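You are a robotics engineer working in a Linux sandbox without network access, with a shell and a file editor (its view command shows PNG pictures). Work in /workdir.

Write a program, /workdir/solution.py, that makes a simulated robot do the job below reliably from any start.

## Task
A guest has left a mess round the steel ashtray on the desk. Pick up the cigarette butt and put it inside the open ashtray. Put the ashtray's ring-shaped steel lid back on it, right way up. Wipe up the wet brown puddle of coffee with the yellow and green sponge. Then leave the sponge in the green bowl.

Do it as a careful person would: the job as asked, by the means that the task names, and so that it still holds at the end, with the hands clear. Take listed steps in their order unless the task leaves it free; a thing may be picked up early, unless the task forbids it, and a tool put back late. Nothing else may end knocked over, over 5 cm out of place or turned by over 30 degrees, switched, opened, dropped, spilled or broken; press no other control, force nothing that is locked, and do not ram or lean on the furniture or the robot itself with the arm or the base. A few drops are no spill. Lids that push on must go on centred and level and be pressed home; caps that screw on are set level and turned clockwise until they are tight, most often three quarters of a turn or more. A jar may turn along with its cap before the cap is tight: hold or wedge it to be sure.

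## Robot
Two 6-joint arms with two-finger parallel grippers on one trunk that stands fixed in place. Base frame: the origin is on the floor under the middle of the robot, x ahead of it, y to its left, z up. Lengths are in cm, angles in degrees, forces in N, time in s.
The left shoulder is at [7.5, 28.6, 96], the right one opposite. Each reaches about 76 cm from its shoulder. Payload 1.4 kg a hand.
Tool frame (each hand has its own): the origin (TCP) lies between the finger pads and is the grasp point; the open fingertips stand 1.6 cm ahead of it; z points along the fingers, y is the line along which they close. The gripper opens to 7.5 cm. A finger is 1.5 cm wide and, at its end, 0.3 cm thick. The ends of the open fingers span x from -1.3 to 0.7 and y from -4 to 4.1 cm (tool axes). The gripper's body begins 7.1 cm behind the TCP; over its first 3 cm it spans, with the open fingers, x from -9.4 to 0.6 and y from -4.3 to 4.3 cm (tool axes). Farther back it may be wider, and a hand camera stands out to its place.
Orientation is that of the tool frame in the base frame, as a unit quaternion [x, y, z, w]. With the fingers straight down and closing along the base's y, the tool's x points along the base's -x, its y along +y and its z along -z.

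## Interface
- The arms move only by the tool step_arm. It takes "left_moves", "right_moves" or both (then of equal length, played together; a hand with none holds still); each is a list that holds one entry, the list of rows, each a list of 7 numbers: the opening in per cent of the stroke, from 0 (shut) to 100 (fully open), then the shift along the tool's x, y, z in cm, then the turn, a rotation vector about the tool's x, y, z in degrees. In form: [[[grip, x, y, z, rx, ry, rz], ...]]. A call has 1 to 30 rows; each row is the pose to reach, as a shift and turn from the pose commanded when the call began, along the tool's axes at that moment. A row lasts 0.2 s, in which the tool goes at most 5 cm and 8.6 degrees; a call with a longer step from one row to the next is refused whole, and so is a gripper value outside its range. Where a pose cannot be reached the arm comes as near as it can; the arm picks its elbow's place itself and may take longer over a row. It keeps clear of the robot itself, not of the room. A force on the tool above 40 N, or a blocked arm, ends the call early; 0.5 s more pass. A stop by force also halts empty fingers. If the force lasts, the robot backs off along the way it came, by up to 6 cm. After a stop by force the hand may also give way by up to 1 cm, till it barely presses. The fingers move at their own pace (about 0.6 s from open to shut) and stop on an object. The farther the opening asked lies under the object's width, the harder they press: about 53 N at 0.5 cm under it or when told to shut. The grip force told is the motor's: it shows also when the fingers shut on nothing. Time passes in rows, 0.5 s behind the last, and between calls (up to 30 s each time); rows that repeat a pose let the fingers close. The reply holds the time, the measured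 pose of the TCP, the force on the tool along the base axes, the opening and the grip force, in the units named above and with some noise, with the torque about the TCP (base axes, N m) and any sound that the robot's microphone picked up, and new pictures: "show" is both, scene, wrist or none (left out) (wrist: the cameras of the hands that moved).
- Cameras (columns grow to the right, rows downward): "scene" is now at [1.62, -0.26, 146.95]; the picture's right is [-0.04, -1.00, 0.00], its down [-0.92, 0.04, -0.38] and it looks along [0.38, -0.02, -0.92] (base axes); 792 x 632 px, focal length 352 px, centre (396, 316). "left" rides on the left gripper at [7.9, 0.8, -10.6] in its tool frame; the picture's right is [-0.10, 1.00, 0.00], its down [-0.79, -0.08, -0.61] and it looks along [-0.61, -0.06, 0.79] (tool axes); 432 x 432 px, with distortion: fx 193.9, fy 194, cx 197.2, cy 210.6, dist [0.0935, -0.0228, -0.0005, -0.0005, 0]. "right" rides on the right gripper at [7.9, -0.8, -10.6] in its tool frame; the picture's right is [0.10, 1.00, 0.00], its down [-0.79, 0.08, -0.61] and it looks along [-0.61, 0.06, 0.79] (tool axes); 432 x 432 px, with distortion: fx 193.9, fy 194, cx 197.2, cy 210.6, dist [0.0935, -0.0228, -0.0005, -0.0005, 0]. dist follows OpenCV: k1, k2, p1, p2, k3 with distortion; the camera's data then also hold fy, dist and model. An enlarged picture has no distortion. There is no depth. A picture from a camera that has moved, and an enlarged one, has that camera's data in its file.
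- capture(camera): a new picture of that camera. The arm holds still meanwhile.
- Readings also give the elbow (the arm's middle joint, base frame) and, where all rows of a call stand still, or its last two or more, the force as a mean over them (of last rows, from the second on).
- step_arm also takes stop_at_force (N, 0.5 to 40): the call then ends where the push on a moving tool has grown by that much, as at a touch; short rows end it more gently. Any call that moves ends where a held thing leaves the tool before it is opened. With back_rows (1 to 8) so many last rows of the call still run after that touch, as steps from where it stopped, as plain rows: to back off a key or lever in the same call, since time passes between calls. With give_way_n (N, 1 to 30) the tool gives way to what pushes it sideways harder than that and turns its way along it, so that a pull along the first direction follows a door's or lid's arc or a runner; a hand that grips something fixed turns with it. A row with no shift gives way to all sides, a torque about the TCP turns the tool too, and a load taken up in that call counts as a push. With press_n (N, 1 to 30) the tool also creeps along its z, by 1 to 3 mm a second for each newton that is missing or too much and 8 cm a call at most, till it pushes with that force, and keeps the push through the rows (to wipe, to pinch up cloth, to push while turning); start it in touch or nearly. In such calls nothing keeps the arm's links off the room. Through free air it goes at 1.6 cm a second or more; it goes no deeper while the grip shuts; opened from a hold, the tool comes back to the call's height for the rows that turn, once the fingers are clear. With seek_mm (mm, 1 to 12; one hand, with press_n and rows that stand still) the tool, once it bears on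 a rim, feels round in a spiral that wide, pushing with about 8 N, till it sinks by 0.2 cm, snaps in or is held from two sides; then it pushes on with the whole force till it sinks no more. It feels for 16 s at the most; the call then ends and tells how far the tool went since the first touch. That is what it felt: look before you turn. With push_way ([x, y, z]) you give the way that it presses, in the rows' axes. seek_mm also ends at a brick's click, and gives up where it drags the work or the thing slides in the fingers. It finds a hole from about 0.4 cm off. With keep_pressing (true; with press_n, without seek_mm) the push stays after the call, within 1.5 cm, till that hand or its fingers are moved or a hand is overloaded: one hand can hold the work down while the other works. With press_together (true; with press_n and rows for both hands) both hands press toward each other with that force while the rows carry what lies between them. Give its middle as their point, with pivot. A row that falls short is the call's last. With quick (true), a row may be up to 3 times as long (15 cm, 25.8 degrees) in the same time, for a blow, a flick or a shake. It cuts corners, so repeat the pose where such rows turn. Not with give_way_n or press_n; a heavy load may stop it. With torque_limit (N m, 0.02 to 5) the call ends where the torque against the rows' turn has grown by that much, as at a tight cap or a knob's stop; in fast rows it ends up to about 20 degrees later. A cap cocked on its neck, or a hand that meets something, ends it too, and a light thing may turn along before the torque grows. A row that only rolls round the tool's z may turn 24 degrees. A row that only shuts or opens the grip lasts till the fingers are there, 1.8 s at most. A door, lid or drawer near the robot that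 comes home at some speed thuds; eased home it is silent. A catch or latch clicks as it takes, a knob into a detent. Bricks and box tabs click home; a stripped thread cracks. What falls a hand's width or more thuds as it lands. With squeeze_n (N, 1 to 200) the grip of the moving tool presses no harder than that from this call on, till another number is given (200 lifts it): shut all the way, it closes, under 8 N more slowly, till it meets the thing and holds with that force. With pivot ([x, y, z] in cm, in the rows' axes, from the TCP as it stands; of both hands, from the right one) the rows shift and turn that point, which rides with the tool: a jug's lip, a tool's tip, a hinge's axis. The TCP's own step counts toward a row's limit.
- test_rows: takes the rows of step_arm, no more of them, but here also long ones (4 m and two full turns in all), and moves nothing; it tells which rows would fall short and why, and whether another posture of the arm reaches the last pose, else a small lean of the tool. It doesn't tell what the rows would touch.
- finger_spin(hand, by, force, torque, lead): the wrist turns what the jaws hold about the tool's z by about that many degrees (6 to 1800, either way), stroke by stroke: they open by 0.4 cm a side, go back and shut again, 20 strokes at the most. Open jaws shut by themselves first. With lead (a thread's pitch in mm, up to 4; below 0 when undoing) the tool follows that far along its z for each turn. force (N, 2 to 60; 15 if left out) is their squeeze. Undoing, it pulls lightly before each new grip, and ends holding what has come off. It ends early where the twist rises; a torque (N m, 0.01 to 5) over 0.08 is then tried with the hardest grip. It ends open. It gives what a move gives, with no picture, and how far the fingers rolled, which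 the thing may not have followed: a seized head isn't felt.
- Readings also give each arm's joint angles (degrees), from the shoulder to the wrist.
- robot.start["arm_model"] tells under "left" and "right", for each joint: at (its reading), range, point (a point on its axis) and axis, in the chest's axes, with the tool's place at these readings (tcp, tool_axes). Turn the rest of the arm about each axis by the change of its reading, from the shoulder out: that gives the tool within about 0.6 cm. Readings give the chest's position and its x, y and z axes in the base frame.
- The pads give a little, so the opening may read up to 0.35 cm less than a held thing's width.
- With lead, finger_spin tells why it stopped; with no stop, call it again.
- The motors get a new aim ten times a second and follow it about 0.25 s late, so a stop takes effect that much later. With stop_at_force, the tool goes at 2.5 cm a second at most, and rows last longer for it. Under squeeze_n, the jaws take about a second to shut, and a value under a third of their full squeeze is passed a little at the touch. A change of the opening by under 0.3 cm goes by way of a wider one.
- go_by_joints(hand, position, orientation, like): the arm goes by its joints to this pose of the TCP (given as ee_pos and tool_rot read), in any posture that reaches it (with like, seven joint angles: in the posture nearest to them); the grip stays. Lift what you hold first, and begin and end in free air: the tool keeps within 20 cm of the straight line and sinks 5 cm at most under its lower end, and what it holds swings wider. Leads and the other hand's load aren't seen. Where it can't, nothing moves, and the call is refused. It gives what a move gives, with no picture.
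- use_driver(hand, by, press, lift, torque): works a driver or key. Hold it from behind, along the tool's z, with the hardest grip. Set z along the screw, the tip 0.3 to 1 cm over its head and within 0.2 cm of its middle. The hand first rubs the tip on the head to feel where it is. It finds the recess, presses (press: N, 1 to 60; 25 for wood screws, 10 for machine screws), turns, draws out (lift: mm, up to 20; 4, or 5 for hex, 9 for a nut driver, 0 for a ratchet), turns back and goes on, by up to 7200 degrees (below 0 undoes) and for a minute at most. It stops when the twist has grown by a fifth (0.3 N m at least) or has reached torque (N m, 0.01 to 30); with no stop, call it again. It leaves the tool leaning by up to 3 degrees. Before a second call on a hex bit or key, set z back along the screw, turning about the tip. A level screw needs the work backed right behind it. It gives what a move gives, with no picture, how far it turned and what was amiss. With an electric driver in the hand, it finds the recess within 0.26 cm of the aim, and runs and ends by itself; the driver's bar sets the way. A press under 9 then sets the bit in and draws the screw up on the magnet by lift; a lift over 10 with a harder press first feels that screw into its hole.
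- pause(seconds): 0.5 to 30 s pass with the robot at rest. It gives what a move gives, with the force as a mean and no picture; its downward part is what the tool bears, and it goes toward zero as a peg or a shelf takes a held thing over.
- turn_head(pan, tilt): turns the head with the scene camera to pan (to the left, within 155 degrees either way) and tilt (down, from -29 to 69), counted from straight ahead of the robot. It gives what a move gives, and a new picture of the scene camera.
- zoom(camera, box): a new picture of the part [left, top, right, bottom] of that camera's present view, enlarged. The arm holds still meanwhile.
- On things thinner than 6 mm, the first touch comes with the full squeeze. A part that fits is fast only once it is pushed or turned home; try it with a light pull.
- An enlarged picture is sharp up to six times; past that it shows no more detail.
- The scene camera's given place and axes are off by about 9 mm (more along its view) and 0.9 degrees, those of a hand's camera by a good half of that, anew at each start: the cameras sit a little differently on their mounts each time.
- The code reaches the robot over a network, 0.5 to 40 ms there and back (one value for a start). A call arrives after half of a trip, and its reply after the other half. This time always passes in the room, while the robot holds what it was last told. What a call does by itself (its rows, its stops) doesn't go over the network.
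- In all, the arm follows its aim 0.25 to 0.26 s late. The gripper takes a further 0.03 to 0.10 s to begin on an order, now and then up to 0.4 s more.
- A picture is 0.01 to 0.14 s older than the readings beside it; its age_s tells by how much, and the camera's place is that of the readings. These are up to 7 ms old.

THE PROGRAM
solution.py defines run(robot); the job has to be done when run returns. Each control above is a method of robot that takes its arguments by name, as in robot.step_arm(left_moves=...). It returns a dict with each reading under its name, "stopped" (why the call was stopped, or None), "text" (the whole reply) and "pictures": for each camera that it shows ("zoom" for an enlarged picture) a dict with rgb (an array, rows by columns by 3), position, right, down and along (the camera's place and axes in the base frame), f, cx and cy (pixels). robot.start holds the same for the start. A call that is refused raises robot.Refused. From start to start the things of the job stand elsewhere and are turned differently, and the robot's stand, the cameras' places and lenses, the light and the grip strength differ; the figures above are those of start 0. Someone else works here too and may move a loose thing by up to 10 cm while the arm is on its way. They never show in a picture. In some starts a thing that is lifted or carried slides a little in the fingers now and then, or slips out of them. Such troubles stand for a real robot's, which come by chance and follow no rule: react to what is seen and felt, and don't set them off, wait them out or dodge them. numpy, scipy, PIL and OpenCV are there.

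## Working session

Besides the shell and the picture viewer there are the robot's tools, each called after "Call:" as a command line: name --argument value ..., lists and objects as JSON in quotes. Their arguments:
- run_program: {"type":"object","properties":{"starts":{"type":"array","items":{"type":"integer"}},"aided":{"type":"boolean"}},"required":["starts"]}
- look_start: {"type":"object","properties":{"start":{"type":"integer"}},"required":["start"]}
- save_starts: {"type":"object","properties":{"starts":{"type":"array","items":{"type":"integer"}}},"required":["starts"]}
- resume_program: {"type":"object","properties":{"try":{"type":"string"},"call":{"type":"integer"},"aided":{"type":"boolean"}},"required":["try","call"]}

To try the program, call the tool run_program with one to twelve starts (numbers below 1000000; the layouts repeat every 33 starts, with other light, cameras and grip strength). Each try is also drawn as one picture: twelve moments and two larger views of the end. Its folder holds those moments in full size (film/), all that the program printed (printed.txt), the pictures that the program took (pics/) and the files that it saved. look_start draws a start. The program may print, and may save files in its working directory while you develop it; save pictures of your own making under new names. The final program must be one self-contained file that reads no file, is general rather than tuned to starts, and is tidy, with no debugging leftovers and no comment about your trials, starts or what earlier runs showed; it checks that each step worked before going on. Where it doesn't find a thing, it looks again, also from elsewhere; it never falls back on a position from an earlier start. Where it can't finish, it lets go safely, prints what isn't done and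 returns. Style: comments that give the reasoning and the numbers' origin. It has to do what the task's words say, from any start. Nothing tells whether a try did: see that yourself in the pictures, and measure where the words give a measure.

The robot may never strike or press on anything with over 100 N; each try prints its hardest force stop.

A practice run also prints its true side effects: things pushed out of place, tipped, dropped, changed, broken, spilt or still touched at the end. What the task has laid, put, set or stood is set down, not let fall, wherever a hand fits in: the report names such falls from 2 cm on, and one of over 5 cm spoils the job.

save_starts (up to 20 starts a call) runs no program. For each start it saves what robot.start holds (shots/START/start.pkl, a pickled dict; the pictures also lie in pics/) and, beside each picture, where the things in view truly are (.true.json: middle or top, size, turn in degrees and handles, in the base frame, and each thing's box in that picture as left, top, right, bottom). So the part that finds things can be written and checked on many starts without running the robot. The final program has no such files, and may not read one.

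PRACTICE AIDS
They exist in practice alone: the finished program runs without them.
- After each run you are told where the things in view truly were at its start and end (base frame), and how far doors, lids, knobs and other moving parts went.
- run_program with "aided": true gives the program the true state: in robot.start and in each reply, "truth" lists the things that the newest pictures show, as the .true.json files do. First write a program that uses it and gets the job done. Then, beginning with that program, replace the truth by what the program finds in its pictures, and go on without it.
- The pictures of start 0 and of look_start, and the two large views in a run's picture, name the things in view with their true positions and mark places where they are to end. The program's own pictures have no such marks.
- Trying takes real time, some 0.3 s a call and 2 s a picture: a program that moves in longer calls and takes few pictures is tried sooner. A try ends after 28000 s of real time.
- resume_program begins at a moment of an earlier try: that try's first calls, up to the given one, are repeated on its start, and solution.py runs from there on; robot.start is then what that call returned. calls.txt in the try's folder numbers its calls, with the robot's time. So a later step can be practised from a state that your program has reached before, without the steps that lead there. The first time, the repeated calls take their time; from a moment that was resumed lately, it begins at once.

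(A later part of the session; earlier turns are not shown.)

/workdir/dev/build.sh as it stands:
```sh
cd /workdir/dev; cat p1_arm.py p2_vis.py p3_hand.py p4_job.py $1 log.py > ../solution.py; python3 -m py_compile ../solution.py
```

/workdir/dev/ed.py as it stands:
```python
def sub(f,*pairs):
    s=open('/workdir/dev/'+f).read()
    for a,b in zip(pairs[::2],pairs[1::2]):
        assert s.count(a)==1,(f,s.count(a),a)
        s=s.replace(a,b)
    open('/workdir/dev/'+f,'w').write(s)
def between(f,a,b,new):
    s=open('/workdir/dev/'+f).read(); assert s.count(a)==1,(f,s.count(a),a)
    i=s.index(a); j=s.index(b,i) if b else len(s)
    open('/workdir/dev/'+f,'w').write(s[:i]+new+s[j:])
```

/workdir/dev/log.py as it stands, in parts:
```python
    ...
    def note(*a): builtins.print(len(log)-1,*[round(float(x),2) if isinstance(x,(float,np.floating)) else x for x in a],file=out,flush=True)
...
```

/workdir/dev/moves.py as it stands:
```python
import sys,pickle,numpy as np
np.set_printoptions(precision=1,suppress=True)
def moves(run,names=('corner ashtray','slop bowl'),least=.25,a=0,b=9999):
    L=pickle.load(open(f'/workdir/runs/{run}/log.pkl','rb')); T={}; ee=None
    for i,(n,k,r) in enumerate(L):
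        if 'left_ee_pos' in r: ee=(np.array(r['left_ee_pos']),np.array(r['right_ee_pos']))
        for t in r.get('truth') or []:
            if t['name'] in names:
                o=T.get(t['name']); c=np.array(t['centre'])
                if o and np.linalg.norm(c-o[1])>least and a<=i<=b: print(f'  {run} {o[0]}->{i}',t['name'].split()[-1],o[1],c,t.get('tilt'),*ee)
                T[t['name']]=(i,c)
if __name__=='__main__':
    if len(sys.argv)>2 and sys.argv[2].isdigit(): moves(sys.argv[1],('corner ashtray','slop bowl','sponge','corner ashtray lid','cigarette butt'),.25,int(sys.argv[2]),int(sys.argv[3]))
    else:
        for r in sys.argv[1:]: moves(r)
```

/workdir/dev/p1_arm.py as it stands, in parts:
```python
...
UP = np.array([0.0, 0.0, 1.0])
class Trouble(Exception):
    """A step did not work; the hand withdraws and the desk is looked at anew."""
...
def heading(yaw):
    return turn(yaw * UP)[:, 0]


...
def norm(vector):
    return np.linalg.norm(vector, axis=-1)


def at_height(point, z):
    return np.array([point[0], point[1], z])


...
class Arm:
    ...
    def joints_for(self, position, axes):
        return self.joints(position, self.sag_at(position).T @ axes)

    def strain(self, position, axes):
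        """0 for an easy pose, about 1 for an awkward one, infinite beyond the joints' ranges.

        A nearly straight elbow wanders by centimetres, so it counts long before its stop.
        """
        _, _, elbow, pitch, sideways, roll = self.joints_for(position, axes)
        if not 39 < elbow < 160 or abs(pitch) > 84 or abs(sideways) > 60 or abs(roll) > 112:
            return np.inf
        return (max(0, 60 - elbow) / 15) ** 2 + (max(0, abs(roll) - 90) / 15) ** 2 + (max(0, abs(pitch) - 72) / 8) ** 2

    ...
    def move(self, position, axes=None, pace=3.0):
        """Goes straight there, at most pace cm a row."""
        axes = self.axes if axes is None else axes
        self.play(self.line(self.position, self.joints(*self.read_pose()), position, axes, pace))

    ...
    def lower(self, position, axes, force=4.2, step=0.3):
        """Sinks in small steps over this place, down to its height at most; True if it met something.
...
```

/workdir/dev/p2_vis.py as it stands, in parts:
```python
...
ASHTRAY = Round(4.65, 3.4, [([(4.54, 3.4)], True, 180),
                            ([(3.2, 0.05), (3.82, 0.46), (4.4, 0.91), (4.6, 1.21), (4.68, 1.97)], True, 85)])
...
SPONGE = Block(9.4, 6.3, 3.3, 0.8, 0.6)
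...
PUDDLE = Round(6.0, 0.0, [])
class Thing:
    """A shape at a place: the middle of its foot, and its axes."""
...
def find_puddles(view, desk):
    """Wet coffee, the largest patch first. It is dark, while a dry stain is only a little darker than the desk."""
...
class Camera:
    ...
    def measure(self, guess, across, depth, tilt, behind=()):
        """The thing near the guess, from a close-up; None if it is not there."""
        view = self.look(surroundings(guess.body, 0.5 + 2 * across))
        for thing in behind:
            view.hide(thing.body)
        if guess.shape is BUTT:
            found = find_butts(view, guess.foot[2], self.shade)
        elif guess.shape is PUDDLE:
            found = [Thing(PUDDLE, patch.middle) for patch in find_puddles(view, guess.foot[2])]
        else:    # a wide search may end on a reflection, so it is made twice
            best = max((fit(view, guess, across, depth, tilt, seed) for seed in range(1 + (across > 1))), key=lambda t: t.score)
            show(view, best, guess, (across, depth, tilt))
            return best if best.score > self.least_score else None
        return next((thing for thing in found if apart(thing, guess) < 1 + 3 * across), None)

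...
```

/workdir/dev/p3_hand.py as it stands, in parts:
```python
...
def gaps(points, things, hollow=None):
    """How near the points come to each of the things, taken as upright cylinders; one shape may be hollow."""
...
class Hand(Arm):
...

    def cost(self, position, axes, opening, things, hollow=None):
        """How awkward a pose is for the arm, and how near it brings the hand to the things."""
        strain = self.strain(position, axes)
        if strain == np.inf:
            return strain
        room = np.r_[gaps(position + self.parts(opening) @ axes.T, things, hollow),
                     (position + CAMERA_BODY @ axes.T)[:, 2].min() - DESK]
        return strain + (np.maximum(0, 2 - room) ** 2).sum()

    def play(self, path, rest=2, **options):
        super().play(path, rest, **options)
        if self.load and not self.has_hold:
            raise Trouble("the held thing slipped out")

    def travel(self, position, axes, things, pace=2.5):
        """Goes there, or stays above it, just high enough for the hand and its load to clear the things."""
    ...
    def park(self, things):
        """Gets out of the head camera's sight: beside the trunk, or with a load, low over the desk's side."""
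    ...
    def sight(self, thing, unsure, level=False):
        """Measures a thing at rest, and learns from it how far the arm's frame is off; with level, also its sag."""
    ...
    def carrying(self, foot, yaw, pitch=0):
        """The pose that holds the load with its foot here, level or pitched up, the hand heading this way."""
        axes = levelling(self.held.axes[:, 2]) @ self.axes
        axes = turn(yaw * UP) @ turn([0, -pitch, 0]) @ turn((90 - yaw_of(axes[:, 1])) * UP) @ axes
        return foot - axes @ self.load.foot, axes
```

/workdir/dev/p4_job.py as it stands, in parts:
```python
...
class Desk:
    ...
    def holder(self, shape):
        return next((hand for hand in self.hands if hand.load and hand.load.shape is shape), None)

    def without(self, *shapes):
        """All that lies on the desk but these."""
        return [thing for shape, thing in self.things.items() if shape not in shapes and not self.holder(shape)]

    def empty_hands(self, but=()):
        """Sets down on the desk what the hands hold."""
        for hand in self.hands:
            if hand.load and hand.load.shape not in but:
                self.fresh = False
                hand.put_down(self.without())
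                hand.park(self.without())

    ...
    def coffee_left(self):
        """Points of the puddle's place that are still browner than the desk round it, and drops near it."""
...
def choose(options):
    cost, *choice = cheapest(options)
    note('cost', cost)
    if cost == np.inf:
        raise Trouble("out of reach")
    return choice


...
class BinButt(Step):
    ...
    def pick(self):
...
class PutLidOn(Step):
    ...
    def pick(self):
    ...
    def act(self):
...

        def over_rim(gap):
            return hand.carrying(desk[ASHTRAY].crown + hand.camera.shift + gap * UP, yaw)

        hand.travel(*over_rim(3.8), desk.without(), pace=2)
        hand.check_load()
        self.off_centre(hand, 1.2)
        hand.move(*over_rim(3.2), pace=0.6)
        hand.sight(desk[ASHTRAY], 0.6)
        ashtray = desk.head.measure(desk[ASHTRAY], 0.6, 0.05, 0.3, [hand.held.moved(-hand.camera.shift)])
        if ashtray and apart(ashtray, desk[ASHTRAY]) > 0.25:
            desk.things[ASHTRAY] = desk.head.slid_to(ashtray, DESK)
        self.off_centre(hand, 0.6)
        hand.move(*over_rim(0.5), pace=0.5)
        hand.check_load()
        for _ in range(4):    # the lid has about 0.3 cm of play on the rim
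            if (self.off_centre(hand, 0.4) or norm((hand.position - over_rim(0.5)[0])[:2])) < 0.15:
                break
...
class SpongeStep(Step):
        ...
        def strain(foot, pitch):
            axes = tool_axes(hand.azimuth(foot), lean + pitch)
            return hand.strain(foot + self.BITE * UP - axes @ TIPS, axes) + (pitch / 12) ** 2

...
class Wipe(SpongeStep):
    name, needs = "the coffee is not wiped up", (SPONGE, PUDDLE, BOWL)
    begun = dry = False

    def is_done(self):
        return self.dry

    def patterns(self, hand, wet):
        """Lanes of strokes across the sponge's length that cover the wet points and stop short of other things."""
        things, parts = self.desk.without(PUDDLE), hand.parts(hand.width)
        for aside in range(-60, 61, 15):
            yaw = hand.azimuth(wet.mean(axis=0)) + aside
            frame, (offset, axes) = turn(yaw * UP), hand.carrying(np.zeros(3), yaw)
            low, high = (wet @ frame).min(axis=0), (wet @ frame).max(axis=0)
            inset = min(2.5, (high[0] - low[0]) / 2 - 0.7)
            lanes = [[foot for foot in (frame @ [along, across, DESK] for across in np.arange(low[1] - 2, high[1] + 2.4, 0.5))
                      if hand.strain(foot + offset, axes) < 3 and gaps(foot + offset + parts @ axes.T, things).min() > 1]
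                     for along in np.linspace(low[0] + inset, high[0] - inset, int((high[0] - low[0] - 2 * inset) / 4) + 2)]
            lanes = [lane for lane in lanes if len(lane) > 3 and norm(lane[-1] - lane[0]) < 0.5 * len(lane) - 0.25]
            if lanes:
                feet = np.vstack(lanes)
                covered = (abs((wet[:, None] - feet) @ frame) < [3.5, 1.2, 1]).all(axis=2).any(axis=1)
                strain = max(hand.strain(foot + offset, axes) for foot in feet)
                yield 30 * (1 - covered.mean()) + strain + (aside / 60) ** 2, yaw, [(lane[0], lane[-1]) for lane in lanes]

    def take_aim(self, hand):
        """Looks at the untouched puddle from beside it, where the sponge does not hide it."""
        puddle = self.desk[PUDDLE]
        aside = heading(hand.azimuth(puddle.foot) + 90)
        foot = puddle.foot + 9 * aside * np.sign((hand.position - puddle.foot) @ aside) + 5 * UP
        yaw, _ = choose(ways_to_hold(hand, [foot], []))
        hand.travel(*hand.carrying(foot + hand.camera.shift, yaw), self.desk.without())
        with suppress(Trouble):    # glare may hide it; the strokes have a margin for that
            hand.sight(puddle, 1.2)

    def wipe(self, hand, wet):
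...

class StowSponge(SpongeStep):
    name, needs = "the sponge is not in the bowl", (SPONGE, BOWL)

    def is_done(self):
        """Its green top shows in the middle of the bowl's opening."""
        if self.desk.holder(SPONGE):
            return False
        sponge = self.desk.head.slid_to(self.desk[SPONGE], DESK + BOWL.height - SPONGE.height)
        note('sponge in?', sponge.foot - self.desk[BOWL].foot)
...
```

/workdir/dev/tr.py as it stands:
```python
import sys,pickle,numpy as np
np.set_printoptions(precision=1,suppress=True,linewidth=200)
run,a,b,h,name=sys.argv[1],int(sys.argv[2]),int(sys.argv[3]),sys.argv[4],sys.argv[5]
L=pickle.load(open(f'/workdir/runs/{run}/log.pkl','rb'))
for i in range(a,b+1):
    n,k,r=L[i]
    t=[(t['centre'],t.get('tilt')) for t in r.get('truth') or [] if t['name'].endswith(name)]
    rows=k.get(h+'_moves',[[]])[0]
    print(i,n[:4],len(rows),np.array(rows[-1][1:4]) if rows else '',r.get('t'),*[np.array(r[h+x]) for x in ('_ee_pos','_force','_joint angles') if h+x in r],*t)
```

```bash
cd /workdir/dev; cat > /tmp/e.py <<'E'
import sys; sys.path.insert(0,'/workdir/dev')
from ed import *
sub('p1_arm.py','''        A nearly straight elbow wanders by centimetres, so it counts long before its stop.
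''','''        With the elbow under 55 degrees the hand sways by up to 3 cm, so that counts long before its stop.
''','(max(0, 60 - elbow) / 15) ** 2','(max(0, 66 - elbow) / 11) ** 2')
sub('p2_vis.py','''        elif guess.shape is PUDDLE:
            found = [Thing(PUDDLE, patch.middle) for patch in find_puddles(view, guess.foot[2])]
''','')
sub('p3_hand.py','''    def cost(self, position''','''    def strain(self, position, axes):
        return super().strain(position + self.camera.shift, axes)

    def cost(self, position''')
between('p4_job.py','    def take_aim(self, hand):','class StowSponge','''    def wipe(self, hand, wet, margin):
        yaw, lanes = choose(self.patterns(hand, wet, margin))
        offset, axes = hand.carrying(hand.camera.shift, yaw)
        hand.travel(lanes[0][0] + offset + 2.5 * UP, axes, self.desk.without())
        hand.move(lanes[0][0] + offset + 1.5 * UP, axes, pace=1)
        if not hand.lower(lanes[0][0] + offset - 2.5 * UP, axes, step=0.4):
            raise Trouble("the sponge did not meet the desk")
        depth = hand.command[0][2] - 0.3    # the soft arm then presses with about 4 N
        lag, stray = 0.5, 0.8 * heading(yaw)
        for ends in lanes:
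            for start, end in (ends, ends[::-1]) * 2:
                # Drag leaves the sponge behind its command, and pressing pushes it outward,
                # so each stroke makes up for what the last one missed.
                way = (end - start) / norm(end - start)
                aim = at_height(end + offset + lag * way - stray, depth)
                stroke = np.linspace(hand.command[0], aim, int(norm(aim - hand.command[0]) / 1.3) + 2)[1:]
                hand.play([hand.joints_for(point, axes) for point in stroke], rest=0)
                lag = np.clip((aim - hand.position) @ way, 0, 2.5)
                stray = np.clip((hand.position - aim) @ heading(yaw), 0, 2) * heading(yaw)
                note('  stroke', lag, hand.position - end - offset, hand.force)
        hand.move(hand.position + 3 * UP, axes, pace=1)

    def act(self):
        hand, wet = self.desk.holder(SPONGE) or self.pick(), self.desk.spill
        self.wipe(hand, wet, 2)    # the first round leaves a film too faint to rely on seeing
        for margin in (2, 1.2, 0.6):
            self.wipe(hand, wet, margin)
            hand.park(self.desk.without())
            wet = self.desk.coffee_left()
            self.dry = len(wet) < 3
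            if self.dry:
                return


''')
sub('p4_job.py','    begun = dry = False','    dry = False','def patterns(self, hand, wet):','def patterns(self, hand, wet, margin):',
'hand.strain(foot + offset, axes) < 3 and gaps(foot + offset + parts @ axes.T, things).min() > 1]','hand.strain(foot + offset, axes) < 6 and gaps(foot + offset + parts @ axes.T, things).min() > margin]',
'''        hand.sight(desk[ASHTRAY], 0.6)
''','''        height = hand.camera.shift[2]
        hand.sight(desk[ASHTRAY], 0.6)
        hand.camera.shift[2] = (hand.camera.shift[2] + height) / 2    # this look and that at the lid are equally sure of it
''',
'''        for hand in self.hands:
            hand.park(self.without())
        before,''','''        for hand, other in (self.hands, self.hands[::-1]):
            hand.park(self.without())
            if not hand.camera.calibrated:    # most of a shift is the head camera's error, which the hands share
                hand.camera.shift = at_height(other.camera.shift, 0)
        before,''')
E
python3 /tmp/e.py; sh build.sh; python3 tr.py 018_start9 128 146 left sponge | cut -c1-200; grep -n 'lower' ../runs/018_start9/notes.txt | tail -32 | cut -c1-100 | head -16
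```

```text
128 step 6 [1.1 0.4 1.3] 153.3 [41.5 25.9 79.2] [ 0.1 -1.3  1.8] [ 18.9  28.8   0.  117.9  29.8 131.   95.2] ([41.8, 26.8, 76.6], None)
129 step 3 [0.2 0.  0.2] 154.4 [41.5 25.9 78.9] [-0.3 -0.5  1.3] [ 18.9  29.3   0.  118.1  29.4 131.   95.2] ([41.8, 26.8, 76.6], None)
130 step 3 [0.2 0.  0.2] 155.5 [41.5 25.9 78.6] [-0.5  0.2  0.6] [ 18.9  29.8   0.  118.1  28.8 131.   95.2] ([41.8, 26.8, 76.6], None)
131 step 3 [0.2 0.  0.2] 156.6 [41.5 25.9 78.3] [-0.2 -0.9  1.6] [ 18.9  30.1   0.  118.4  28.1 131.   95.2] ([41.8, 26.8, 76.6], None)
132 step 3 [0.2 0.  0.2] 157.7 [41.4 25.9 78. ] [-0.9 -0.8  1.7] [ 18.9  30.7   0.  118.4  27.6 131.   95.2] ([41.8, 26.8, 76.6], None)
133 step 3 [0.2 0.  0.2] 158.8 [41.5 25.9 77.7] [-0.6 -0.7  1.8] [ 18.9  31.2   0.  118.5  27.1 131.   95.2] ([41.8, 26.8, 76.6], None)
134 zoom 0  None ([41.8, 26.8, 76.6], None)
135 step 8 [0. 0. 0.] 164.3 [41.5 26.  77.7] [ 0.8 -2.   2.1] [ 18.9  31.4   0.  118.5  26.9 131.4  95. ] ([41.8, 26.9, 76.7], None)
136 step 7 [-2.2 -0.9 -2.4] 166.2 [41.5 26.  80.1] [ 0.5 -0.2 -3.3] [ 18.9  27.7   0.  117.1  32.2 131.6  95. ] ([41.7, 27.0, 78.7], None)
137 step 3 [-0.4  0.  -0.4] 167.3 [41.5 26.1 80.7] [-0.1 -1.1 -2.6] [ 18.9  26.6   0.  117.   33.2 131.6  95. ] ([41.7, 27.0, 79.4], None)
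138 step 25 [  5.7 -23.4  -3.1] 172.8 [62.6 13.8 83.1] [-6.   2.5  1.4] [14.8 46.9  0.  85.7 -2.5 86.3  1. ] ([63.6, 13.9, 80.3], None)
139 zoom 0  None ([63.6, 13.9, 80.3], None)
140 step 10 [  5.9 -13.6  -0.1] 175.4 [55.2  1.7 79.6] [ 1.7 -0.6  1.5] [ 29.8  47.1   0.   94.3 -11.   90.9   5.7] ([56.4, 2.3, 76.9], None)
141 step 4 [-0.1 -0.1  0.5] 176.8 [55.3  1.6 79.5] [-4.   3.6  3.7] [ 29.8  47.6   0.   94.2 -11.6  90.9   5.5] ([56.5, 2.2, 76.8], None)
142 step 3 [-0.   0.1 -0.1] 177.8 [55.3  1.6 79.5] [-2.   1.1  2.4] [ 29.8  47.6   0.   94.2 -11.6  90.9   5.6] ([56.5, 2.2, 76.8], None)
143 step 3 [0.3 0.  0.3] 179.0 [55.4  1.5 79.4] [-1.7  2.3  3. ] [ 29.8  47.8   0.   94.2 -12.2  91.    5.6] ([56.6, 2.1, 76.8], None)
144 step 3 [0.3 0.  0.3] 180.1 [55.5  1.5 79.3] [-2.7  1.7  3.6] [ 29.8  48.    0.   94.2 -12.7  91.    5.6] ([56.7, 2.1, 76.7], None)
145 step 10 [-0.4 12.5 -0.4] 182.6 [60.9 11.7 79.3] [-6.7 -0.3  3.8] [ 15.8  49.5   0.   92.8 -14.2  79.5  -4.2] ([61.9, 11.2, 76.7], None)
146 step 11 [  0.4 -13.4   0.4] 185.3 [56.4  1.4 79.3] [0.6 2.4 2.2] [ 30.1  49.2   0.   93.6 -15.4  93.3   5.6] ([57.9, 2.2, 76.7], None)
47:47    lower 78.3 [ 0.25  0.25 79.48] [-2.28 -0.57  3.86]
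48:48    lower 78.0 [ 0.38  0.3  79.49] [-3.2  -0.84  5.13]
62:66    lower 78.4 [ 0.04  0.   78.47] [-0.68 -1.27  1.76]
63:67    lower 78.2 [ 0.06  0.06 78.38] [ 0.67 -0.13  2.23]
64:68    lower 78.0 [ 0.02 -0.03 78.07] [-1.02 -1.02  2.42]
65:69    lower 77.8 [ 0.01 -0.02 77.89] [-0.93 -1.16  2.34]
66:70    lower 77.6 [ 0.04 -0.02 77.81] [-0.39 -0.72  3.13]
67:71    lower 77.4 [ 0.04 -0.02 77.8 ] [-1.54 -1.88  3.34]
68:72    lower 77.2 [ 0.03 -0.02 77.78] [-1.39 -1.88  4.83]
115:129    lower 78.86 [-0.08  0.05 78.86] [-0.73 -0.08  2.24]
116:130    lower 78.56 [-0.04  0.04 78.59] [-0.07 -0.27  1.85]
117:131    lower 78.26 [-0.07  0.05 78.32] [-0.03 -0.86  1.89]
118:132    lower 77.96 [-0.11  0.06 77.95] [-0.96 -0.11  2.19]
119:133    lower 77.66 [-0.05  0.06 77.73] [-1.21 -0.24  2.01]
128:142    lower 79.05 [ 0.2   0.06 79.47] [-0.94  0.79  1.85]
129:143    lower 78.65 [ 0.27 -0.03 79.39] [-2.85  2.5   4.01]
```

Call:
run_program --starts '[36,38,41,42,45,46,48,49,50,51,52]' --aided true

```text
start 36: the program ran to its end; ended at 343 s after 233 calls; force stops 0; side effects: none; picture: runs/021_start36/film.png
truly, at the start (base frame, cm): cigarette butt middle [49.0, -21.8, 75.4], turned -25.0 degrees; corner ashtray middle [66.5, -21.1, 76.7], turned 169.0 degrees; corner ashtray lid middle [41.5, -13.0, 75.7], turned -178.0 degrees; sponge middle [39.2, 14.7, 76.6]; slop bowl middle [51.6, 14.2, 78.5], turned -90.0 degrees
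truly, at the end (base frame, cm): cigarette butt middle [67.3, -20.8, 75.8], turned 1.0 degrees; corner ashtray middle [66.4, -21.1, 76.7], turned 169.0 degrees; corner ashtray lid middle [66.6, -21.1, 78.3], turned 164.0 degrees; sponge middle [51.7, 14.1, 81.2]; slop bowl middle [51.6, 14.2, 78.5], turned -90.0 degrees
truly, parts that move: right desk drawer slides from 0 (shut) to 290 (open) mm: 0 at the start, 0 to 0 on the way, 0 at the end; middle desk drawer slides from 0 (shut) to 290 (open) mm: 0 at the start, 0 to 0 on the way, 0 at the end; left desk drawer slides from 0 (shut) to 290 (open) mm: 0 at the start, 0 to 0 on the way, 0 at the end

start 38: the program ran to its end; ended at 273 s after 196 calls; force stops 0; side effects: none; picture: runs/021_start38/film.png
truly, at the start (base frame, cm): cigarette butt middle [49.9, -18.5, 75.4], turned 62.0 degrees; corner ashtray middle [59.8, -12.3, 76.7], turned -96.0 degrees; corner ashtray lid middle [41.3, -4.0, 75.7], turned -169.0 degrees; sponge middle [40.2, 24.0, 76.6]; slop bowl middle [69.8, 13.4, 78.5], turned 156.0 degrees
truly, at the end (base frame, cm): cigarette butt middle [60.3, -10.9, 75.8], turned 18.0 degrees; corner ashtray middle [59.8, -12.3, 76.7], turned -96.0 degrees; corner ashtray lid middle [59.9, -12.3, 78.3], turned 173.0 degrees; sponge middle [69.8, 13.4, 81.1]; slop bowl middle [69.8, 13.4, 78.5], turned 157.0 degrees; yellow flask middle [8.7, -60.7, 82.8], turned 180.0 degrees
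truly, parts that move: right desk drawer slides from 0 (shut) to 290 (open) mm: 0 at the start, 0 to 0 on the way, 0 at the end; middle desk drawer slides from 0 (shut) to 290 (open) mm: 0 at the start, 0 to 0 on the way, 0 at the end; left desk drawer slides from 0 (shut) to 290 (open) mm: 0 at the start, 0 to 0 on the way, 0 at the end; kettle switch turns from 0 (shut) to 14 (open) degrees: 0 at the start, 0 to 0 on the way, 0 at the end; surface cleaner bottle trigger turns from 0 (shut) to 20 (open) degrees: -0 at the start, -0 to -0 on the way, -0 at the end

start 41: the program ran to its end; ended at 272 s after 188 calls; force stops 0; side effects: none; picture: runs/021_start41/film.png
truly, at the start (base frame, cm): cigarette butt middle [46.8, -26.3, 75.4], turned 38.0 degrees; corner ashtray middle [57.6, -17.1, 76.7], turned 93.0 degrees; corner ashtray lid middle [40.9, -10.0, 75.7], turned 173.0 degrees; sponge middle [39.9, 16.8, 76.6]; slop bowl middle [57.5, 24.0, 78.5], turned -123.0 degrees; yellow flask middle [8.7, -60.7, 82.8], turned 180.0 degrees; crumpled tissue middle [6.4, -68.4, 73.9], its own corners [[4.7, -64.6, 76.3], [8.9, -64.4, 73.8], [9.9, -70.7, 75.7], [6.1, -71.8, 77.2]], 55% lying open
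truly, at the end (base frame, cm): cigarette butt middle [58.1, -16.6, 75.8], turned 14.0 degrees; corner ashtray middle [57.5, -17.1, 76.7], turned 93.0 degrees; corner ashtray lid middle [57.6, -17.1, 78.3], turned 150.0 degrees; sponge middle [57.5, 24.0, 80.3]; slop bowl middle [57.5, 24.0, 78.5], turned -123.0 degrees; yellow flask middle [8.7, -60.7, 82.8], turned 180.0 degrees
truly, parts that move: right desk drawer slides from 0 (shut) to 290 (open) mm: 0 at the start, 0 to 0 on the way, 0 at the end; middle desk drawer slides from 0 (shut) to 290 (open) mm: 0 at the start, 0 to 0 on the way, 0 at the end; left desk drawer slides from 0 (shut) to 290 (open) mm: 0 at the start, 0 to 0 on the way, 0 at the end; kettle switch turns from 0 (shut) to 14 (open) degrees: 0 at the start, 0 to 0 on the way, 0 at the end

start 42: the program ran to its end; ended at 285 s after 205 calls; force stops 0; side effects: none; picture: runs/021_start42/film.png
truly, at the start (base frame, cm): cigarette butt middle [40.6, -28.0, 75.4], turned -125.0 degrees; corner ashtray middle [62.8, -12.3, 76.7], turned 91.0 degrees; corner ashtray lid middle [44.2, 4.9, 75.7], turned -32.0 degrees; sponge middle [41.8, 26.8, 76.6]; slop bowl middle [67.7, 28.3, 78.7], turned 100.0 degrees; flask cap middle [13.7, -55.7, 92.6], turned 180.0 degrees; yellow flask middle [13.7, -55.7, 82.8], turned 180.0 degrees; crumpled tissue middle [11.4, -63.4, 73.9], its own corners [[9.7, -59.6, 76.3], [13.9, -59.4, 73.8], [14.9, -65.7, 75.7], [11.1, -66.8, 77.2]], 55% lying open
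truly, at the end (base frame, cm): cigarette butt middle [62.3, -12.4, 75.8], turned -167.0 degrees; corner ashtray middle [62.7, -12.3, 76.7], turned 91.0 degrees; corner ashtray lid middle [62.7, -12.4, 78.3], turned -56.0 degrees; sponge middle [67.6, 28.4, 81.0]; slop bowl middle [67.7, 28.3, 78.7], turned 100.0 degrees; flask cap middle [13.7, -55.7, 92.6], turned 180.0 degrees; yellow flask middle [13.7, -55.7, 82.8], turned 180.0 degrees
truly, parts that move: right desk drawer slides from 0 (shut) to 290 (open) mm: 0 at the start, 0 to 0 on the way, 0 at the end; middle desk drawer slides from 0 (shut) to 290 (open) mm: 0 at the start, 0 to 0 on the way, 0 at the end; left desk drawer slides from 0 (shut) to 290 (open) mm: 0 at the start, 0 to 0 on the way, 0 at the end; surface cleaner bottle trigger turns from 0 (shut) to 20 (open) degrees: -0 at the start, -0 to -0 on the way, -0 at the end

start 45: the program ran to its end; ended at 265 s after 181 calls; force stops 0; side effects: none; picture: runs/021_start45/film.png
truly, at the start (base frame, cm): cigarette butt middle [39.3, -37.2, 75.4], turned 6.0 degrees; corner ashtray middle [59.3, -16.1, 76.7], turned 110.0 degrees; corner ashtray lid middle [40.4, -7.1, 75.7], turned 44.0 degrees; sponge middle [37.4, 19.7, 76.6]; slop bowl middle [55.4, 25.3, 78.5], turned -41.0 degrees
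truly, at the end (base frame, cm): cigarette butt middle [60.2, -16.0, 75.8], turned 12.0 degrees; corner ashtray middle [59.3, -16.1, 76.7], turned 110.0 degrees; corner ashtray lid middle [59.5, -16.1, 78.3], turned 25.0 degrees; sponge middle [55.4, 25.3, 80.6]; slop bowl middle [55.4, 25.3, 78.5], turned -41.0 degrees; yellow flask middle [8.7, -60.7, 82.8], turned 180.0 degrees
truly, parts that move: right desk drawer slides from 0 (shut) to 290 (open) mm: 0 at the start, 0 to 0 on the way, 0 at the end; middle desk drawer slides from 0 (shut) to 290 (open) mm: 0 at the start, 0 to 0 on the way, 0 at the end; left desk drawer slides from 0 (shut) to 290 (open) mm: 0 at the start, 0 to 0 on the way, 0 at the end; kettle switch turns from 0 (shut) to 14 (open) degrees: 0 at the start, 0 to 0 on the way, 0 at the end

start 46: the program ran to its end; ended at 286 s after 199 calls; force stops 0; side effects: none; picture: runs/021_start46/film.png
truly, at the start (base frame, cm): cigarette butt middle [48.7, -24.6, 75.4], turned 30.0 degrees; corner ashtray middle [60.3, -5.8, 76.7], turned 138.0 degrees; corner ashtray lid middle [34.7, -1.6, 75.7], turned -165.0 degrees; sponge middle [41.6, 27.1, 76.6]; slop bowl middle [57.4, 31.2, 78.7], turned 169.0 degrees; middle desk drawer middle [48.0, 3.5, 63.8], slid to 0.0 (shut 0.0, open 29.0)
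truly, at the end (base frame, cm): cigarette butt middle [60.7, -5.3, 75.8], turned 20.0 degrees; corner ashtray middle [60.2, -5.8, 76.7], turned 137.0 degrees; corner ashtray lid middle [60.2, -5.8, 78.3], turned 177.0 degrees; sponge middle [57.3, 31.1, 80.5]; slop bowl middle [57.4, 31.1, 78.7], turned 168.0 degrees; yellow flask middle [3.7, -55.7, 82.8], turned 180.0 degrees; crumpled tissue middle [1.4, -63.4, 73.9], its own corners [[-0.3, -59.6, 76.3], [3.9, -59.4, 73.8], [4.9, -65.7, 75.7], [1.1, -66.8, 77.2]], 55% lying open; right desk drawer middle [48.4, -36.2, 64.1], slid to 0.0 (shut 0.0, open 29.0); talc bottle middle [-2.4, -65.9, 78.3], turned -130.0 degrees
truly, parts that move: middle desk drawer slides from 0 (shut) to 290 (open) mm: 0 at the start, 0 to 0 on the way, 0 at the end; right desk drawer slides from 0 (shut) to 290 (open) mm: 0 at the start, 0 to 0 on the way, 0 at the end; socket switch turns from -7 (shut) to 7 (open) degrees: -7 at the start, -7 to -7 on the way, -7 at the end; left desk drawer slides from 0 (shut) to 290 (open) mm: 0 at the start, 0 to 0 on the way, 0 at the end; kettle switch turns from 0 (shut) to 14 (open) degrees: 0 at the start, 0 to 0 on the way, 0 at the end; surface cleaner bottle trigger turns from 0 (shut) to 20 (open) degrees: -0 at the start, -0 to -0 on the way, -0 at the end

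start 48: the program ran to its end; ended at 297 s after 214 calls; force stops 0; side effects: none; picture: runs/021_start48/film.png
truly, at the start (base frame, cm): cigarette butt middle [32.7, -37.1, 75.4], turned 178.0 degrees; corner ashtray middle [52.0, -11.8, 76.7], turned 2.0 degrees; corner ashtray lid middle [35.5, 1.1, 75.7], turned 12.0 degrees; sponge middle [36.0, 12.5, 76.6]; slop bowl middle [59.9, 16.9, 78.7], turned 165.0 degrees; middle desk drawer middle [48.0, -1.5, 63.8], slid to 0.0 (shut 0.0, open 29.0)
truly, at the end (base frame, cm): corner ashtray middle [51.9, -11.8, 76.7], turned 2.0 degrees; corner ashtray lid middle [51.9, -11.8, 78.3], turned -14.0 degrees; sponge middle [60.0, 16.8, 80.6]; slop bowl middle [60.0, 16.9, 78.7], turned 165.0 degrees; yellow flask middle [3.7, -60.7, 82.8], turned 180.0 degrees; right desk drawer middle [48.4, -41.2, 64.1], slid to 0.0 (shut 0.0, open 29.0)
truly, parts that move: middle desk drawer slides from 0 (shut) to 290 (open) mm: 0 at the start, 0 to 0 on the way, 0 at the end; right desk drawer slides from 0 (shut) to 290 (open) mm: 0 at the start, 0 to 0 on the way, 0 at the end; left desk drawer slides from 0 (shut) to 290 (open) mm: 0 at the start, 0 to 0 on the way, 0 at the end; kettle switch turns from 0 (shut) to 14 (open) degrees: 0 at the start, 0 to 0 on the way, 0 at the end; surface cleaner bottle trigger turns from 0 (shut) to 20 (open) degrees: -0 at the start, -0 to -0 on the way, -0 at the end

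start 49: the program ran to its end; ended at 266 s after 189 calls; force stops 0; side effects: none; picture: runs/021_start49/film.png
truly, at the start (base frame, cm): cigarette butt middle [39.2, -24.8, 75.4], turned 88.0 degrees; corner ashtray middle [53.8, -15.1, 76.7], turned -60.0 degrees; corner ashtray lid middle [38.8, -7.7, 75.7], turned -53.0 degrees; sponge middle [43.8, 29.4, 76.6]; slop bowl middle [63.4, 18.5, 78.5], turned 168.0 degrees; flask cap middle [8.7, -55.7, 92.6], turned 180.0 degrees
truly, at the end (base frame, cm): cigarette butt middle [54.5, -14.6, 75.8], turned 18.0 degrees; corner ashtray middle [53.8, -15.1, 76.7], turned -60.0 degrees; corner ashtray lid middle [53.9, -15.0, 78.3], turned -72.0 degrees; sponge middle [63.5, 18.5, 80.6]; slop bowl middle [63.4, 18.5, 78.5], turned 168.0 degrees; yellow flask middle [8.7, -55.7, 82.8], turned 180.0 degrees
truly, parts that move: right desk drawer slides from 0 (shut) to 290 (open) mm: 0 at the start, 0 to 0 on the way, 0 at the end; socket switch turns from -7 (shut) to 7 (open) degrees: -7 at the start, -7 to -7 on the way, -7 at the end; middle desk drawer slides from 0 (shut) to 290 (open) mm: 0 at the start, 0 to 0 on the way, 0 at the end; left desk drawer slides from 0 (shut) to 290 (open) mm: 0 at the start, 0 to 0 on the way, 0 at the end; surface cleaner bottle trigger turns from 0 (shut) to 20 (open) degrees: -0 at the start, -0 to -0 on the way, -0 at the end

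start 50: the program ran to its end; ended at 822 s after 626 calls; force stops 0; side effects: none; picture: runs/021_start50/film.png
truly, at the start (base frame, cm): cigarette butt middle [43.4, -27.7, 75.4], turned 43.0 degrees; corner ashtray middle [49.3, -17.9, 76.7], turned 88.0 degrees; corner ashtray lid middle [37.7, 1.6, 75.7], turned -87.0 degrees; sponge middle [40.1, 22.9, 76.6]; slop bowl middle [68.0, 20.7, 78.9], turned 89.0 degrees
truly, at the end (base frame, cm): cigarette butt middle [51.7, -28.1, 75.8], turned 8.0 degrees; corner ashtray middle [50.2, -28.4, 76.7], turned 97.0 degrees; corner ashtray lid middle [49.2, -46.0, 75.7], turned -154.0 degrees; sponge middle [68.0, 20.6, 81.1]; slop bowl middle [68.0, 20.7, 78.9], turned 89.0 degrees; yellow flask middle [8.7, -60.7, 82.8], turned -180.0 degrees
truly, parts that move: right desk drawer slides from 0 (shut) to 290 (open) mm: 0 at the start, 0 to 0 on the way, 0 at the end; middle desk drawer slides from 0 (shut) to 290 (open) mm: 0 at the start, 0 to 0 on the way, 0 at the end; socket switch turns from -7 (shut) to 7 (open) degrees: -7 at the start, -7 to -7 on the way, -7 at the end; left desk drawer slides from 0 (shut) to 290 (open) mm: 0 at the start, 0 to 0 on the way, 0 at the end; kettle switch turns from 0 (shut) to 14 (open) degrees: 0 at the start, 0 to 0 on the way, 0 at the end; surface cleaner bottle trigger turns from 0 (shut) to 20 (open) degrees: -0 at the start, -0 to -0 on the way, -0 at the end
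Not done: the lid is not on the ashtray

start 51: the program ran to its end; ended at 261 s after 188 calls; force stops 0; side effects: none; picture: runs/021_start51/film.png
truly, at the start (base frame, cm): cigarette butt middle [42.5, -30.7, 75.4], turned -38.0 degrees; corner ashtray middle [54.7, -18.6, 76.7], turned -173.0 degrees; corner ashtray lid middle [38.9, -16.0, 75.7], turned 11.0 degrees; sponge middle [38.2, 17.2, 76.6]; slop bowl middle [63.4, 17.7, 78.6], turned -161.0 degrees; flask cap middle [8.7, -60.7, 92.6], turned 180.0 degrees; yellow flask middle [8.7, -60.7, 82.8], turned 180.0 degrees; lid middle [2.6, -70.9, 84.0], turned -130.0 degrees; crumpled tissue middle [6.4, -68.4, 73.9], its own corners [[4.7, -64.6, 76.3], [8.9, -64.4, 73.8], [9.9, -70.7, 75.7], [6.1, -71.8, 77.2]], 55% lying open; talc bottle middle [2.6, -70.9, 78.3], turned -130.0 degrees; black case lid middle [1.2, -75.9, 80.8], turned to -0.0 degrees (shut 0.0, open 120.0); black flip-top case middle [1.2, -75.9, 75.7], turned 180.0 degrees
truly, at the end (base frame, cm): cigarette butt middle [55.3, -18.0, 75.8], turned 7.0 degrees; corner ashtray middle [54.7, -18.6, 76.7], turned -173.0 degrees; corner ashtray lid middle [54.8, -18.5, 78.3], turned 0.0 degrees; sponge middle [63.6, 17.5, 80.9]; slop bowl middle [63.5, 17.7, 78.6], turned -161.0 degrees; yellow flask middle [8.7, -60.7, 82.8], turned 180.0 degrees
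truly, parts that move: black case lid turns from 0 (shut) to 120 (open) degrees: -0 at the start, -0 to -0 on the way, -0 at the end; right desk drawer slides from 0 (shut) to 290 (open) mm: 0 at the start, 0 to 0 on the way, 0 at the end; middle desk drawer slides from 0 (shut) to 290 (open) mm: 0 at the start, 0 to 0 on the way, 0 at the end; left desk drawer slides from 0 (shut) to 290 (open) mm: 0 at the start, 0 to 0 on the way, 0 at the end; kettle switch turns from 0 (shut) to 14 (open) degrees: 0 at the start, 0 to 0 on the way, 0 at the end; surface cleaner bottle trigger turns from 0 (shut) to 20 (open) degrees: -0 at the start, -0 to -0 on the way, -0 at the end

start 52: the program ran to its end; ended at 286 s after 201 calls; force stops 0; side effects: none; picture: runs/021_start52/film.png
truly, at the start (base frame, cm): cigarette butt middle [34.5, -17.0, 75.4], turned -28.0 degrees; corner ashtray middle [56.0, -9.5, 76.7], turned -65.0 degrees; corner ashtray lid middle [35.9, -3.6, 75.7], turned -139.0 degrees; sponge middle [38.7, 20.3, 76.6]; slop bowl middle [63.4, 25.2, 78.5], turned 0.0 degrees; middle desk drawer middle [48.0, 8.5, 63.8], slid to 0.0 (shut 0.0, open 29.0); right desk drawer middle [48.4, -31.2, 64.1], slid to 0.0 (shut 0.0, open 29.0)
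truly, at the end (base frame, cm): cigarette butt middle [56.6, -9.6, 75.8], turned 16.0 degrees; corner ashtray middle [56.1, -9.6, 76.7], turned -65.0 degrees; corner ashtray lid middle [56.3, -9.6, 78.3], turned -156.0 degrees; sponge middle [63.4, 25.2, 80.9]; slop bowl middle [63.4, 25.2, 78.5], turned 0.0 degrees; yellow flask middle [3.7, -50.7, 82.8], turned 180.0 degrees; lid middle [-2.4, -60.9, 84.0], turned -130.0 degrees; crumpled tissue middle [1.4, -58.4, 73.9], its own corners [[-0.3, -54.6, 76.3], [3.9, -54.4, 73.8], [4.9, -60.7, 75.7], [1.1, -61.8, 77.2]], 55% lying open; talc bottle middle [-2.4, -60.9, 78.3], turned -130.0 degrees; right desk drawer middle [48.4, -31.2, 64.1], slid to 0.0 (shut 0.0, open 29.0); black case lid middle [-3.8, -65.9, 80.8], turned to -0.0 degrees (shut 0.0, open 120.0)
truly, parts that move: middle desk drawer slides from 0 (shut) to 290 (open) mm: 0 at the start, 0 to 0 on the way, 0 at the end; right desk drawer slides from 0 (shut) to 290 (open) mm: 0 at the start, 0 to 0 on the way, 0 at the end; black case lid turns from 0 (shut) to 120 (open) degrees: -0 at the start, -0 to -0 on the way, -0 at the end; socket switch turns from -7 (shut) to 7 (open) degrees: -7 at the start, -7 to -7 on the way, -7 at the end; left desk drawer slides from 0 (shut) to 290 (open) mm: 0 at the start, 0 to 0 on the way, 0 at the end; kettle switch turns from 0 (shut) to 14 (open) degrees: 0 at the start, 0 to 0 on the way, 0 at the end; surface cleaner bottle trigger turns from 0 (shut) to 20 (open) degrees: -0 at the start, -0 to -0 on the way, -0 at the end
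```

```bash
cd /workdir/dev; for s in 36 38 41 42 45 46 48 49 51 52; do grep 'TROUBLE\|STOP\|Error\|PRINT' ../runs/021_start$s/notes.txt | grep -v 'left hand): the held' | sed "s/^/$s: /" | cut -c1-120; done; python3 moves.py 021_start50; grep 'TROUBLE\|PRINT' ../runs/021_start50/notes.txt | head -12;  awk '$1>=30 && $1<=135' ../runs/021_start50/notes.txt | grep -v 'lower\|butt?\|tip\|bowl\|sponge' | cut -c1-160
```

```text
36: 22 TROUBLE a thing seems to have been moved
36: 127 TROUBLE a thing seems to have been moved
48: 27 TROUBLE a thing seems to have been moved
  021_start50 20->21 ashtray [ 49.3 -17.9  76.7] [ 50.3 -26.4  76.7] 0 [20.7 40.6 97.9] [ 44.4 -26.7  82.7]
  021_start50 65->66 ashtray [ 50.3 -26.3  76.7] [ 50.6 -27.   76.7] 0 [20.8 40.6 97.9] [ 50.5 -26.2  77. ]
  021_start50 277->278 ashtray [ 50.5 -27.1  76.7] [ 50.5 -27.4  76.7] 0 [20.8 40.7 97.9] [ 50.2 -30.8  79.2]
  021_start50 329->330 ashtray [ 50.4 -27.4  76.7] [ 50.2 -27.7  76.7] 0 [20.8 40.7 97.9] [ 48.7 -30.8  79.1]
  021_start50 384->385 ashtray [ 50.1 -27.8  76.7] [ 50.1 -28.1  76.7] 0 [20.8 40.7 97.9] [ 53.8 -30.5  80.2]
  021_start50 410->411 ashtray [ 50.2 -28.1  77. ] [ 50.1 -28.1  76.7] 0 [20.8 40.7 97.9] [ 51.  -31.4  79.1]
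  021_start50 495->496 ashtray [ 50.2 -28.   76.7] [ 50.5 -28.4  76.7] 0 [20.8 40.7 97.9] [ 50.2 -31.3  78.8]
  021_start50 496->497 ashtray [ 50.5 -28.4  76.7] [ 50.2 -28.4  76.7] 0 [20.8 40.7 97.9] [ 50.1 -31.3  80.6]
44 TROUBLE a thing seems to have been moved
93 TROUBLE stopped in row 6 (right hand): the held thing left the tool; the commanded pose is now the measured one
506 PRINT Not done: the lid is not on the ashtray
39 sight [ 42.73 -28.91  75.67] shift [-1.3  -1.86  0.67] sag [ 0.  0. -0.]
39 butt off [0.39 0.13 0.  ] -0.17 -0.62
40 take 0.65 [ 42.51 -28.92  76.65] [-1.95  0.33  3.  ]
40 cost 0.01
43   fit 8 ashtray hand [ 48.11 -17.58  75.46] n [1.46 0.8 ] d [-0.61  1.38 -0.21] s 0.11 true [50.3, -26.3, 76.7] 0
44   fit 9 ashtray hand [ 50.25 -26.55  75.18] n [1.17 2.39] d [ 1.52 -7.58 -0.49] s 0.69 true [50.3, -26.3, 76.7] 0
44 sight [ 50.43 -26.17  74.9 ] shift [ 0.41 -9.08 -0.1 ] sag [ 2.03 -1.72 -0.  ]
44 TROUBLE a thing seems to have been moved
51   fit 11 lid head [38.81  2.39 74.5 ] n [-0.01 -0.65] d [ 0.26 -0.11 -0.5 ] s 0.75 true [37.7, 1.6, 75.7] 0
52   fit 12 ashtray head [ 50.91 -25.36  75.18] n [-0.87 -0.87] d [-0.24  0.14  0.18] s 0.76 true [50.3, -26.3, 76.7] 0
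53 cost 0.01
56   fit 14 ashtray hand [ 50.04 -26.42  74.98] n [4.57 1.58] d [ 0.37  0.92 -0.69] s 0.77 true [50.3, -26.3, 76.7] 0
56 sight [ 50.71 -26.19  75.04] shift [-0.27 -0.71  0.04] sag [ 1.3  -4.66 -0.  ]
58   fit 15 ashtray hand [ 50.67 -26.21  74.99] n [-2.42  0.03] d [-0.04 -0.02 -0.05] s 0.75 true [50.3, -26.3, 76.7] 0
58 sight [ 50.67 -26.21  74.99] shift [-0.45 -0.73 -0.01] sag [ 1.3  -4.66 -0.  ]
73   fit 17 lid head [38.81  2.39 74.5 ] n [-0.11 -0.72] d [ 0.26 -0.11 -0.5 ] s 0.75 true [37.7, 1.6, 75.7] 0
74   fit 18 ashtray head [ 51.43 -26.24  74.75] n [-0.62 -0.28] d [-0.07 -0.04 -0.25] s 0.75 true [50.6, -27.0, 76.7] 0
76 lid on? [-12.66  28.52   0.  ] 0.0
76 cost -1.82
76 plan lid right [0.45 3.5  1.6 ] [40.91 48.33 85.3  31.05 -1.07 -0.77]
78   fit 20 lid hand [38.45  1.97 74.83] n [-2.15 -1.38] d [ 0.33  0.34 -0.16] s 0.72 true [37.7, 1.6, 75.7] 0
78 sight [38.15  1.77 74.84] shift [-0.42 -0.59 -0.16] sag [ 1.62 -2.13 -0.04]
80   fit 21 lid hand [38.15  1.79 74.77] n [-0.78 -0.31] d [ 0.01  0.02 -0.07] s 0.72 true [37.7, 1.6, 75.7] 0
80 sight [38.09  1.77 74.79] shift [-0.48 -0.59 -0.21] sag [ 1.88 -1.33 -0.06]
89   fit 22 lid hand [38.13  1.76 74.78] n [ 0.63 -0.36] d [ 0.04 -0.   -0.01] s 0.63 true [37.7, 1.6, 75.7] 0
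89 sight [38.13  1.76 74.78] shift [-0.42 -0.6  -0.22] sag [ 1.88 -1.33 -0.06]
89 lid off [ 0.02  0.03 -0.16]
90 take 3.32 [40.31 -0.93 76.55] [-1.97 -1.66  3.87]
92   fit 23 lid hand [38.41  1.88 76.49] n [ 1.7  -0.86] d [0.36 0.19 0.07] s 0.66 true [37.9, 1.8, 77.4] 1
92 load [0.09 3.36 1.79] [-0.35 -0.03 -0.94] 3.32
92 cost 0.0
93 STOP stopped in row 6 (right hand): the held thing left the tool; the commanded pose is now the 0.02 39.3 [-0.31 -0.79 -3.18]
93 TROUBLE stopped in row 6 (right hand): the held thing left the tool; the commanded pose is now the measured one
101   fit 25 lid head [44.08  6.72 73.62] n [-1.69 -1.39] d [ 0.63  0.02 -1.38] s 0.58 true [42.7, 5.9, 75.7] 180
102   fit 26 lid head [ 53.85 -27.52  73.09] n [-4.73  2.9 ] d [ 1.3  -0.97 -1.91] s 0.37 true [42.7, 5.9, 75.7] 180
103   fit 27 lid head [41.59 24.22 74.05] n [5.23 2.29] d [-0.11 -0.68 -0.95] s 0.17 true [42.7, 5.9, 75.7] 180
104   fit 28 lid head [44.24  6.74 73.35] n [-12.33  -4.05] d [ 0.79  0.04 -1.65] s 0.6 true [42.7, 5.9, 75.7] 180
105   fit 29 lid head [ 52.32 -26.73  73.46] n [  9.98 -12.98] d [-0.23 -0.18 -1.54] s 0.38 true [42.7, 5.9, 75.7] 180
106   fit 30 lid head [41.5  24.2  74.24] n [ 8.49 -1.06] d [-0.2  -0.7  -0.76] s 0.23 true [42.7, 5.9, 75.7] 180
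107   fit 31 ashtray head [ 51.49 -26.25  74.61] n [-0.32 -0.65] d [-0.01 -0.05 -0.39] s 0.75 true [50.6, -27.0, 76.7] 0
108 lid on? [-8.21 32.62  0.  ] 0.0
108 cost -1.82
108 plan lid right [0.45 3.5  1.6 ] [41.37 58.83 65.45 37.07 -1.83 -0.43]
110   fit 33 lid hand [42.96  5.76 74.8 ] n [ 0.11 -3.4 ] d [ 0.39 -0.12  0.02] s 0.58 true [42.7, 5.9, 75.7] 180
110 sight [42.98  5.29 74.65] shift [-0.01 -1.19 -0.35] sag [-0.78  0.79 -0.06]
112   fit 34 lid hand [42.97  5.18 74.41] n [-1.69  0.41] d [-0.01 -0.11 -0.24] s 0.54 true [42.7, 5.9, 75.7] 180
112 sight [42.82  5.21 74.49] shift [-0.17 -1.27 -0.51] sag [ 0.62  1.82 -0.05]
120   fit 35 lid hand [42.84  5.52 74.4 ] n [0.71 0.21] d [ 0.02  0.31 -0.09] s 0.44 true [42.7, 5.9, 75.7] 180
120 sight [42.84  5.52 74.4 ] shift [-0.13 -0.95 -0.6 ] sag [ 0.62  1.82 -0.05]
120 lid off [ 0.04  0.42 -0.55]
121 take 3.12 [45.18  2.3  76.6 ] [-2.6  -2.48  3.92]
123   fit 36 lid hand [43.12  5.15 75.38] n [ 0.62 -1.58] d [ 0.45 -0.16 -0.43] s 0.46 true [42.9, 4.9, 77.1] 179
123 load [0.35 3.57 2.65] [-0.33 -0.04 -0.94] 3.12
123 cost 0.0
126   fit 37 lid hand [ 50.43 -27.35  81.87] n [3.34 3.22] d [-0.48 -0.35  0.3 ] s 0.39 true [50.7, -27.1, 83.5] 178
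126 load [0.73 3.25 2.21] [-0.39  0.01 -0.92] 3.1
127   fit 38 lid head [ 50.89 -26.03  82.66] n [3.66 1.84] d [0.33 0.37 0.19] s 0.36 true [50.7, -27.1, 83.5] 178
129   fit 39 ashtray hand [ 50.32 -27.3   74.71] n [3.51 3.46] d [-0.75 -0.2   0.31] s 0.62 true [50.6, -27.0, 76.7] 0
129 sight [ 50.32 -27.3   74.71] shift [-0.67 -0.95 -0.3 ] sag [ 0.62  1.82 -0.05]
130   fit 40 ashtray head [ 51.21 -26.12  75.  ] n [ 0.04 -0.34] d [ 0.01  0.03 -0.  ] s 0.66 true [50.6, -27.0, 76.7] 0
131   fit 41 lid head [ 51.08 -25.9   81.01] n [-0.19  1.37] d [-0.4   0.17 -0.07] s 0.41 true [51.0, -26.9, 82.3] 177
133   fit 42 lid hand [ 50.29 -27.12  78.54] n [2.12 0.28] d [-0.05 -0.11  0.11] s 0.44 true [50.5, -26.9, 80.2] 177
133 load [0.74 3.15 2.08] [-0.41  0.01 -0.91] 3.1
134   fit 43 lid head [ 50.44 -25.81  78.92] n [2.5  1.15] d [-0.52  0.36 -0.08] s 0.43 true [50.5, -26.9, 80.2] 177
```

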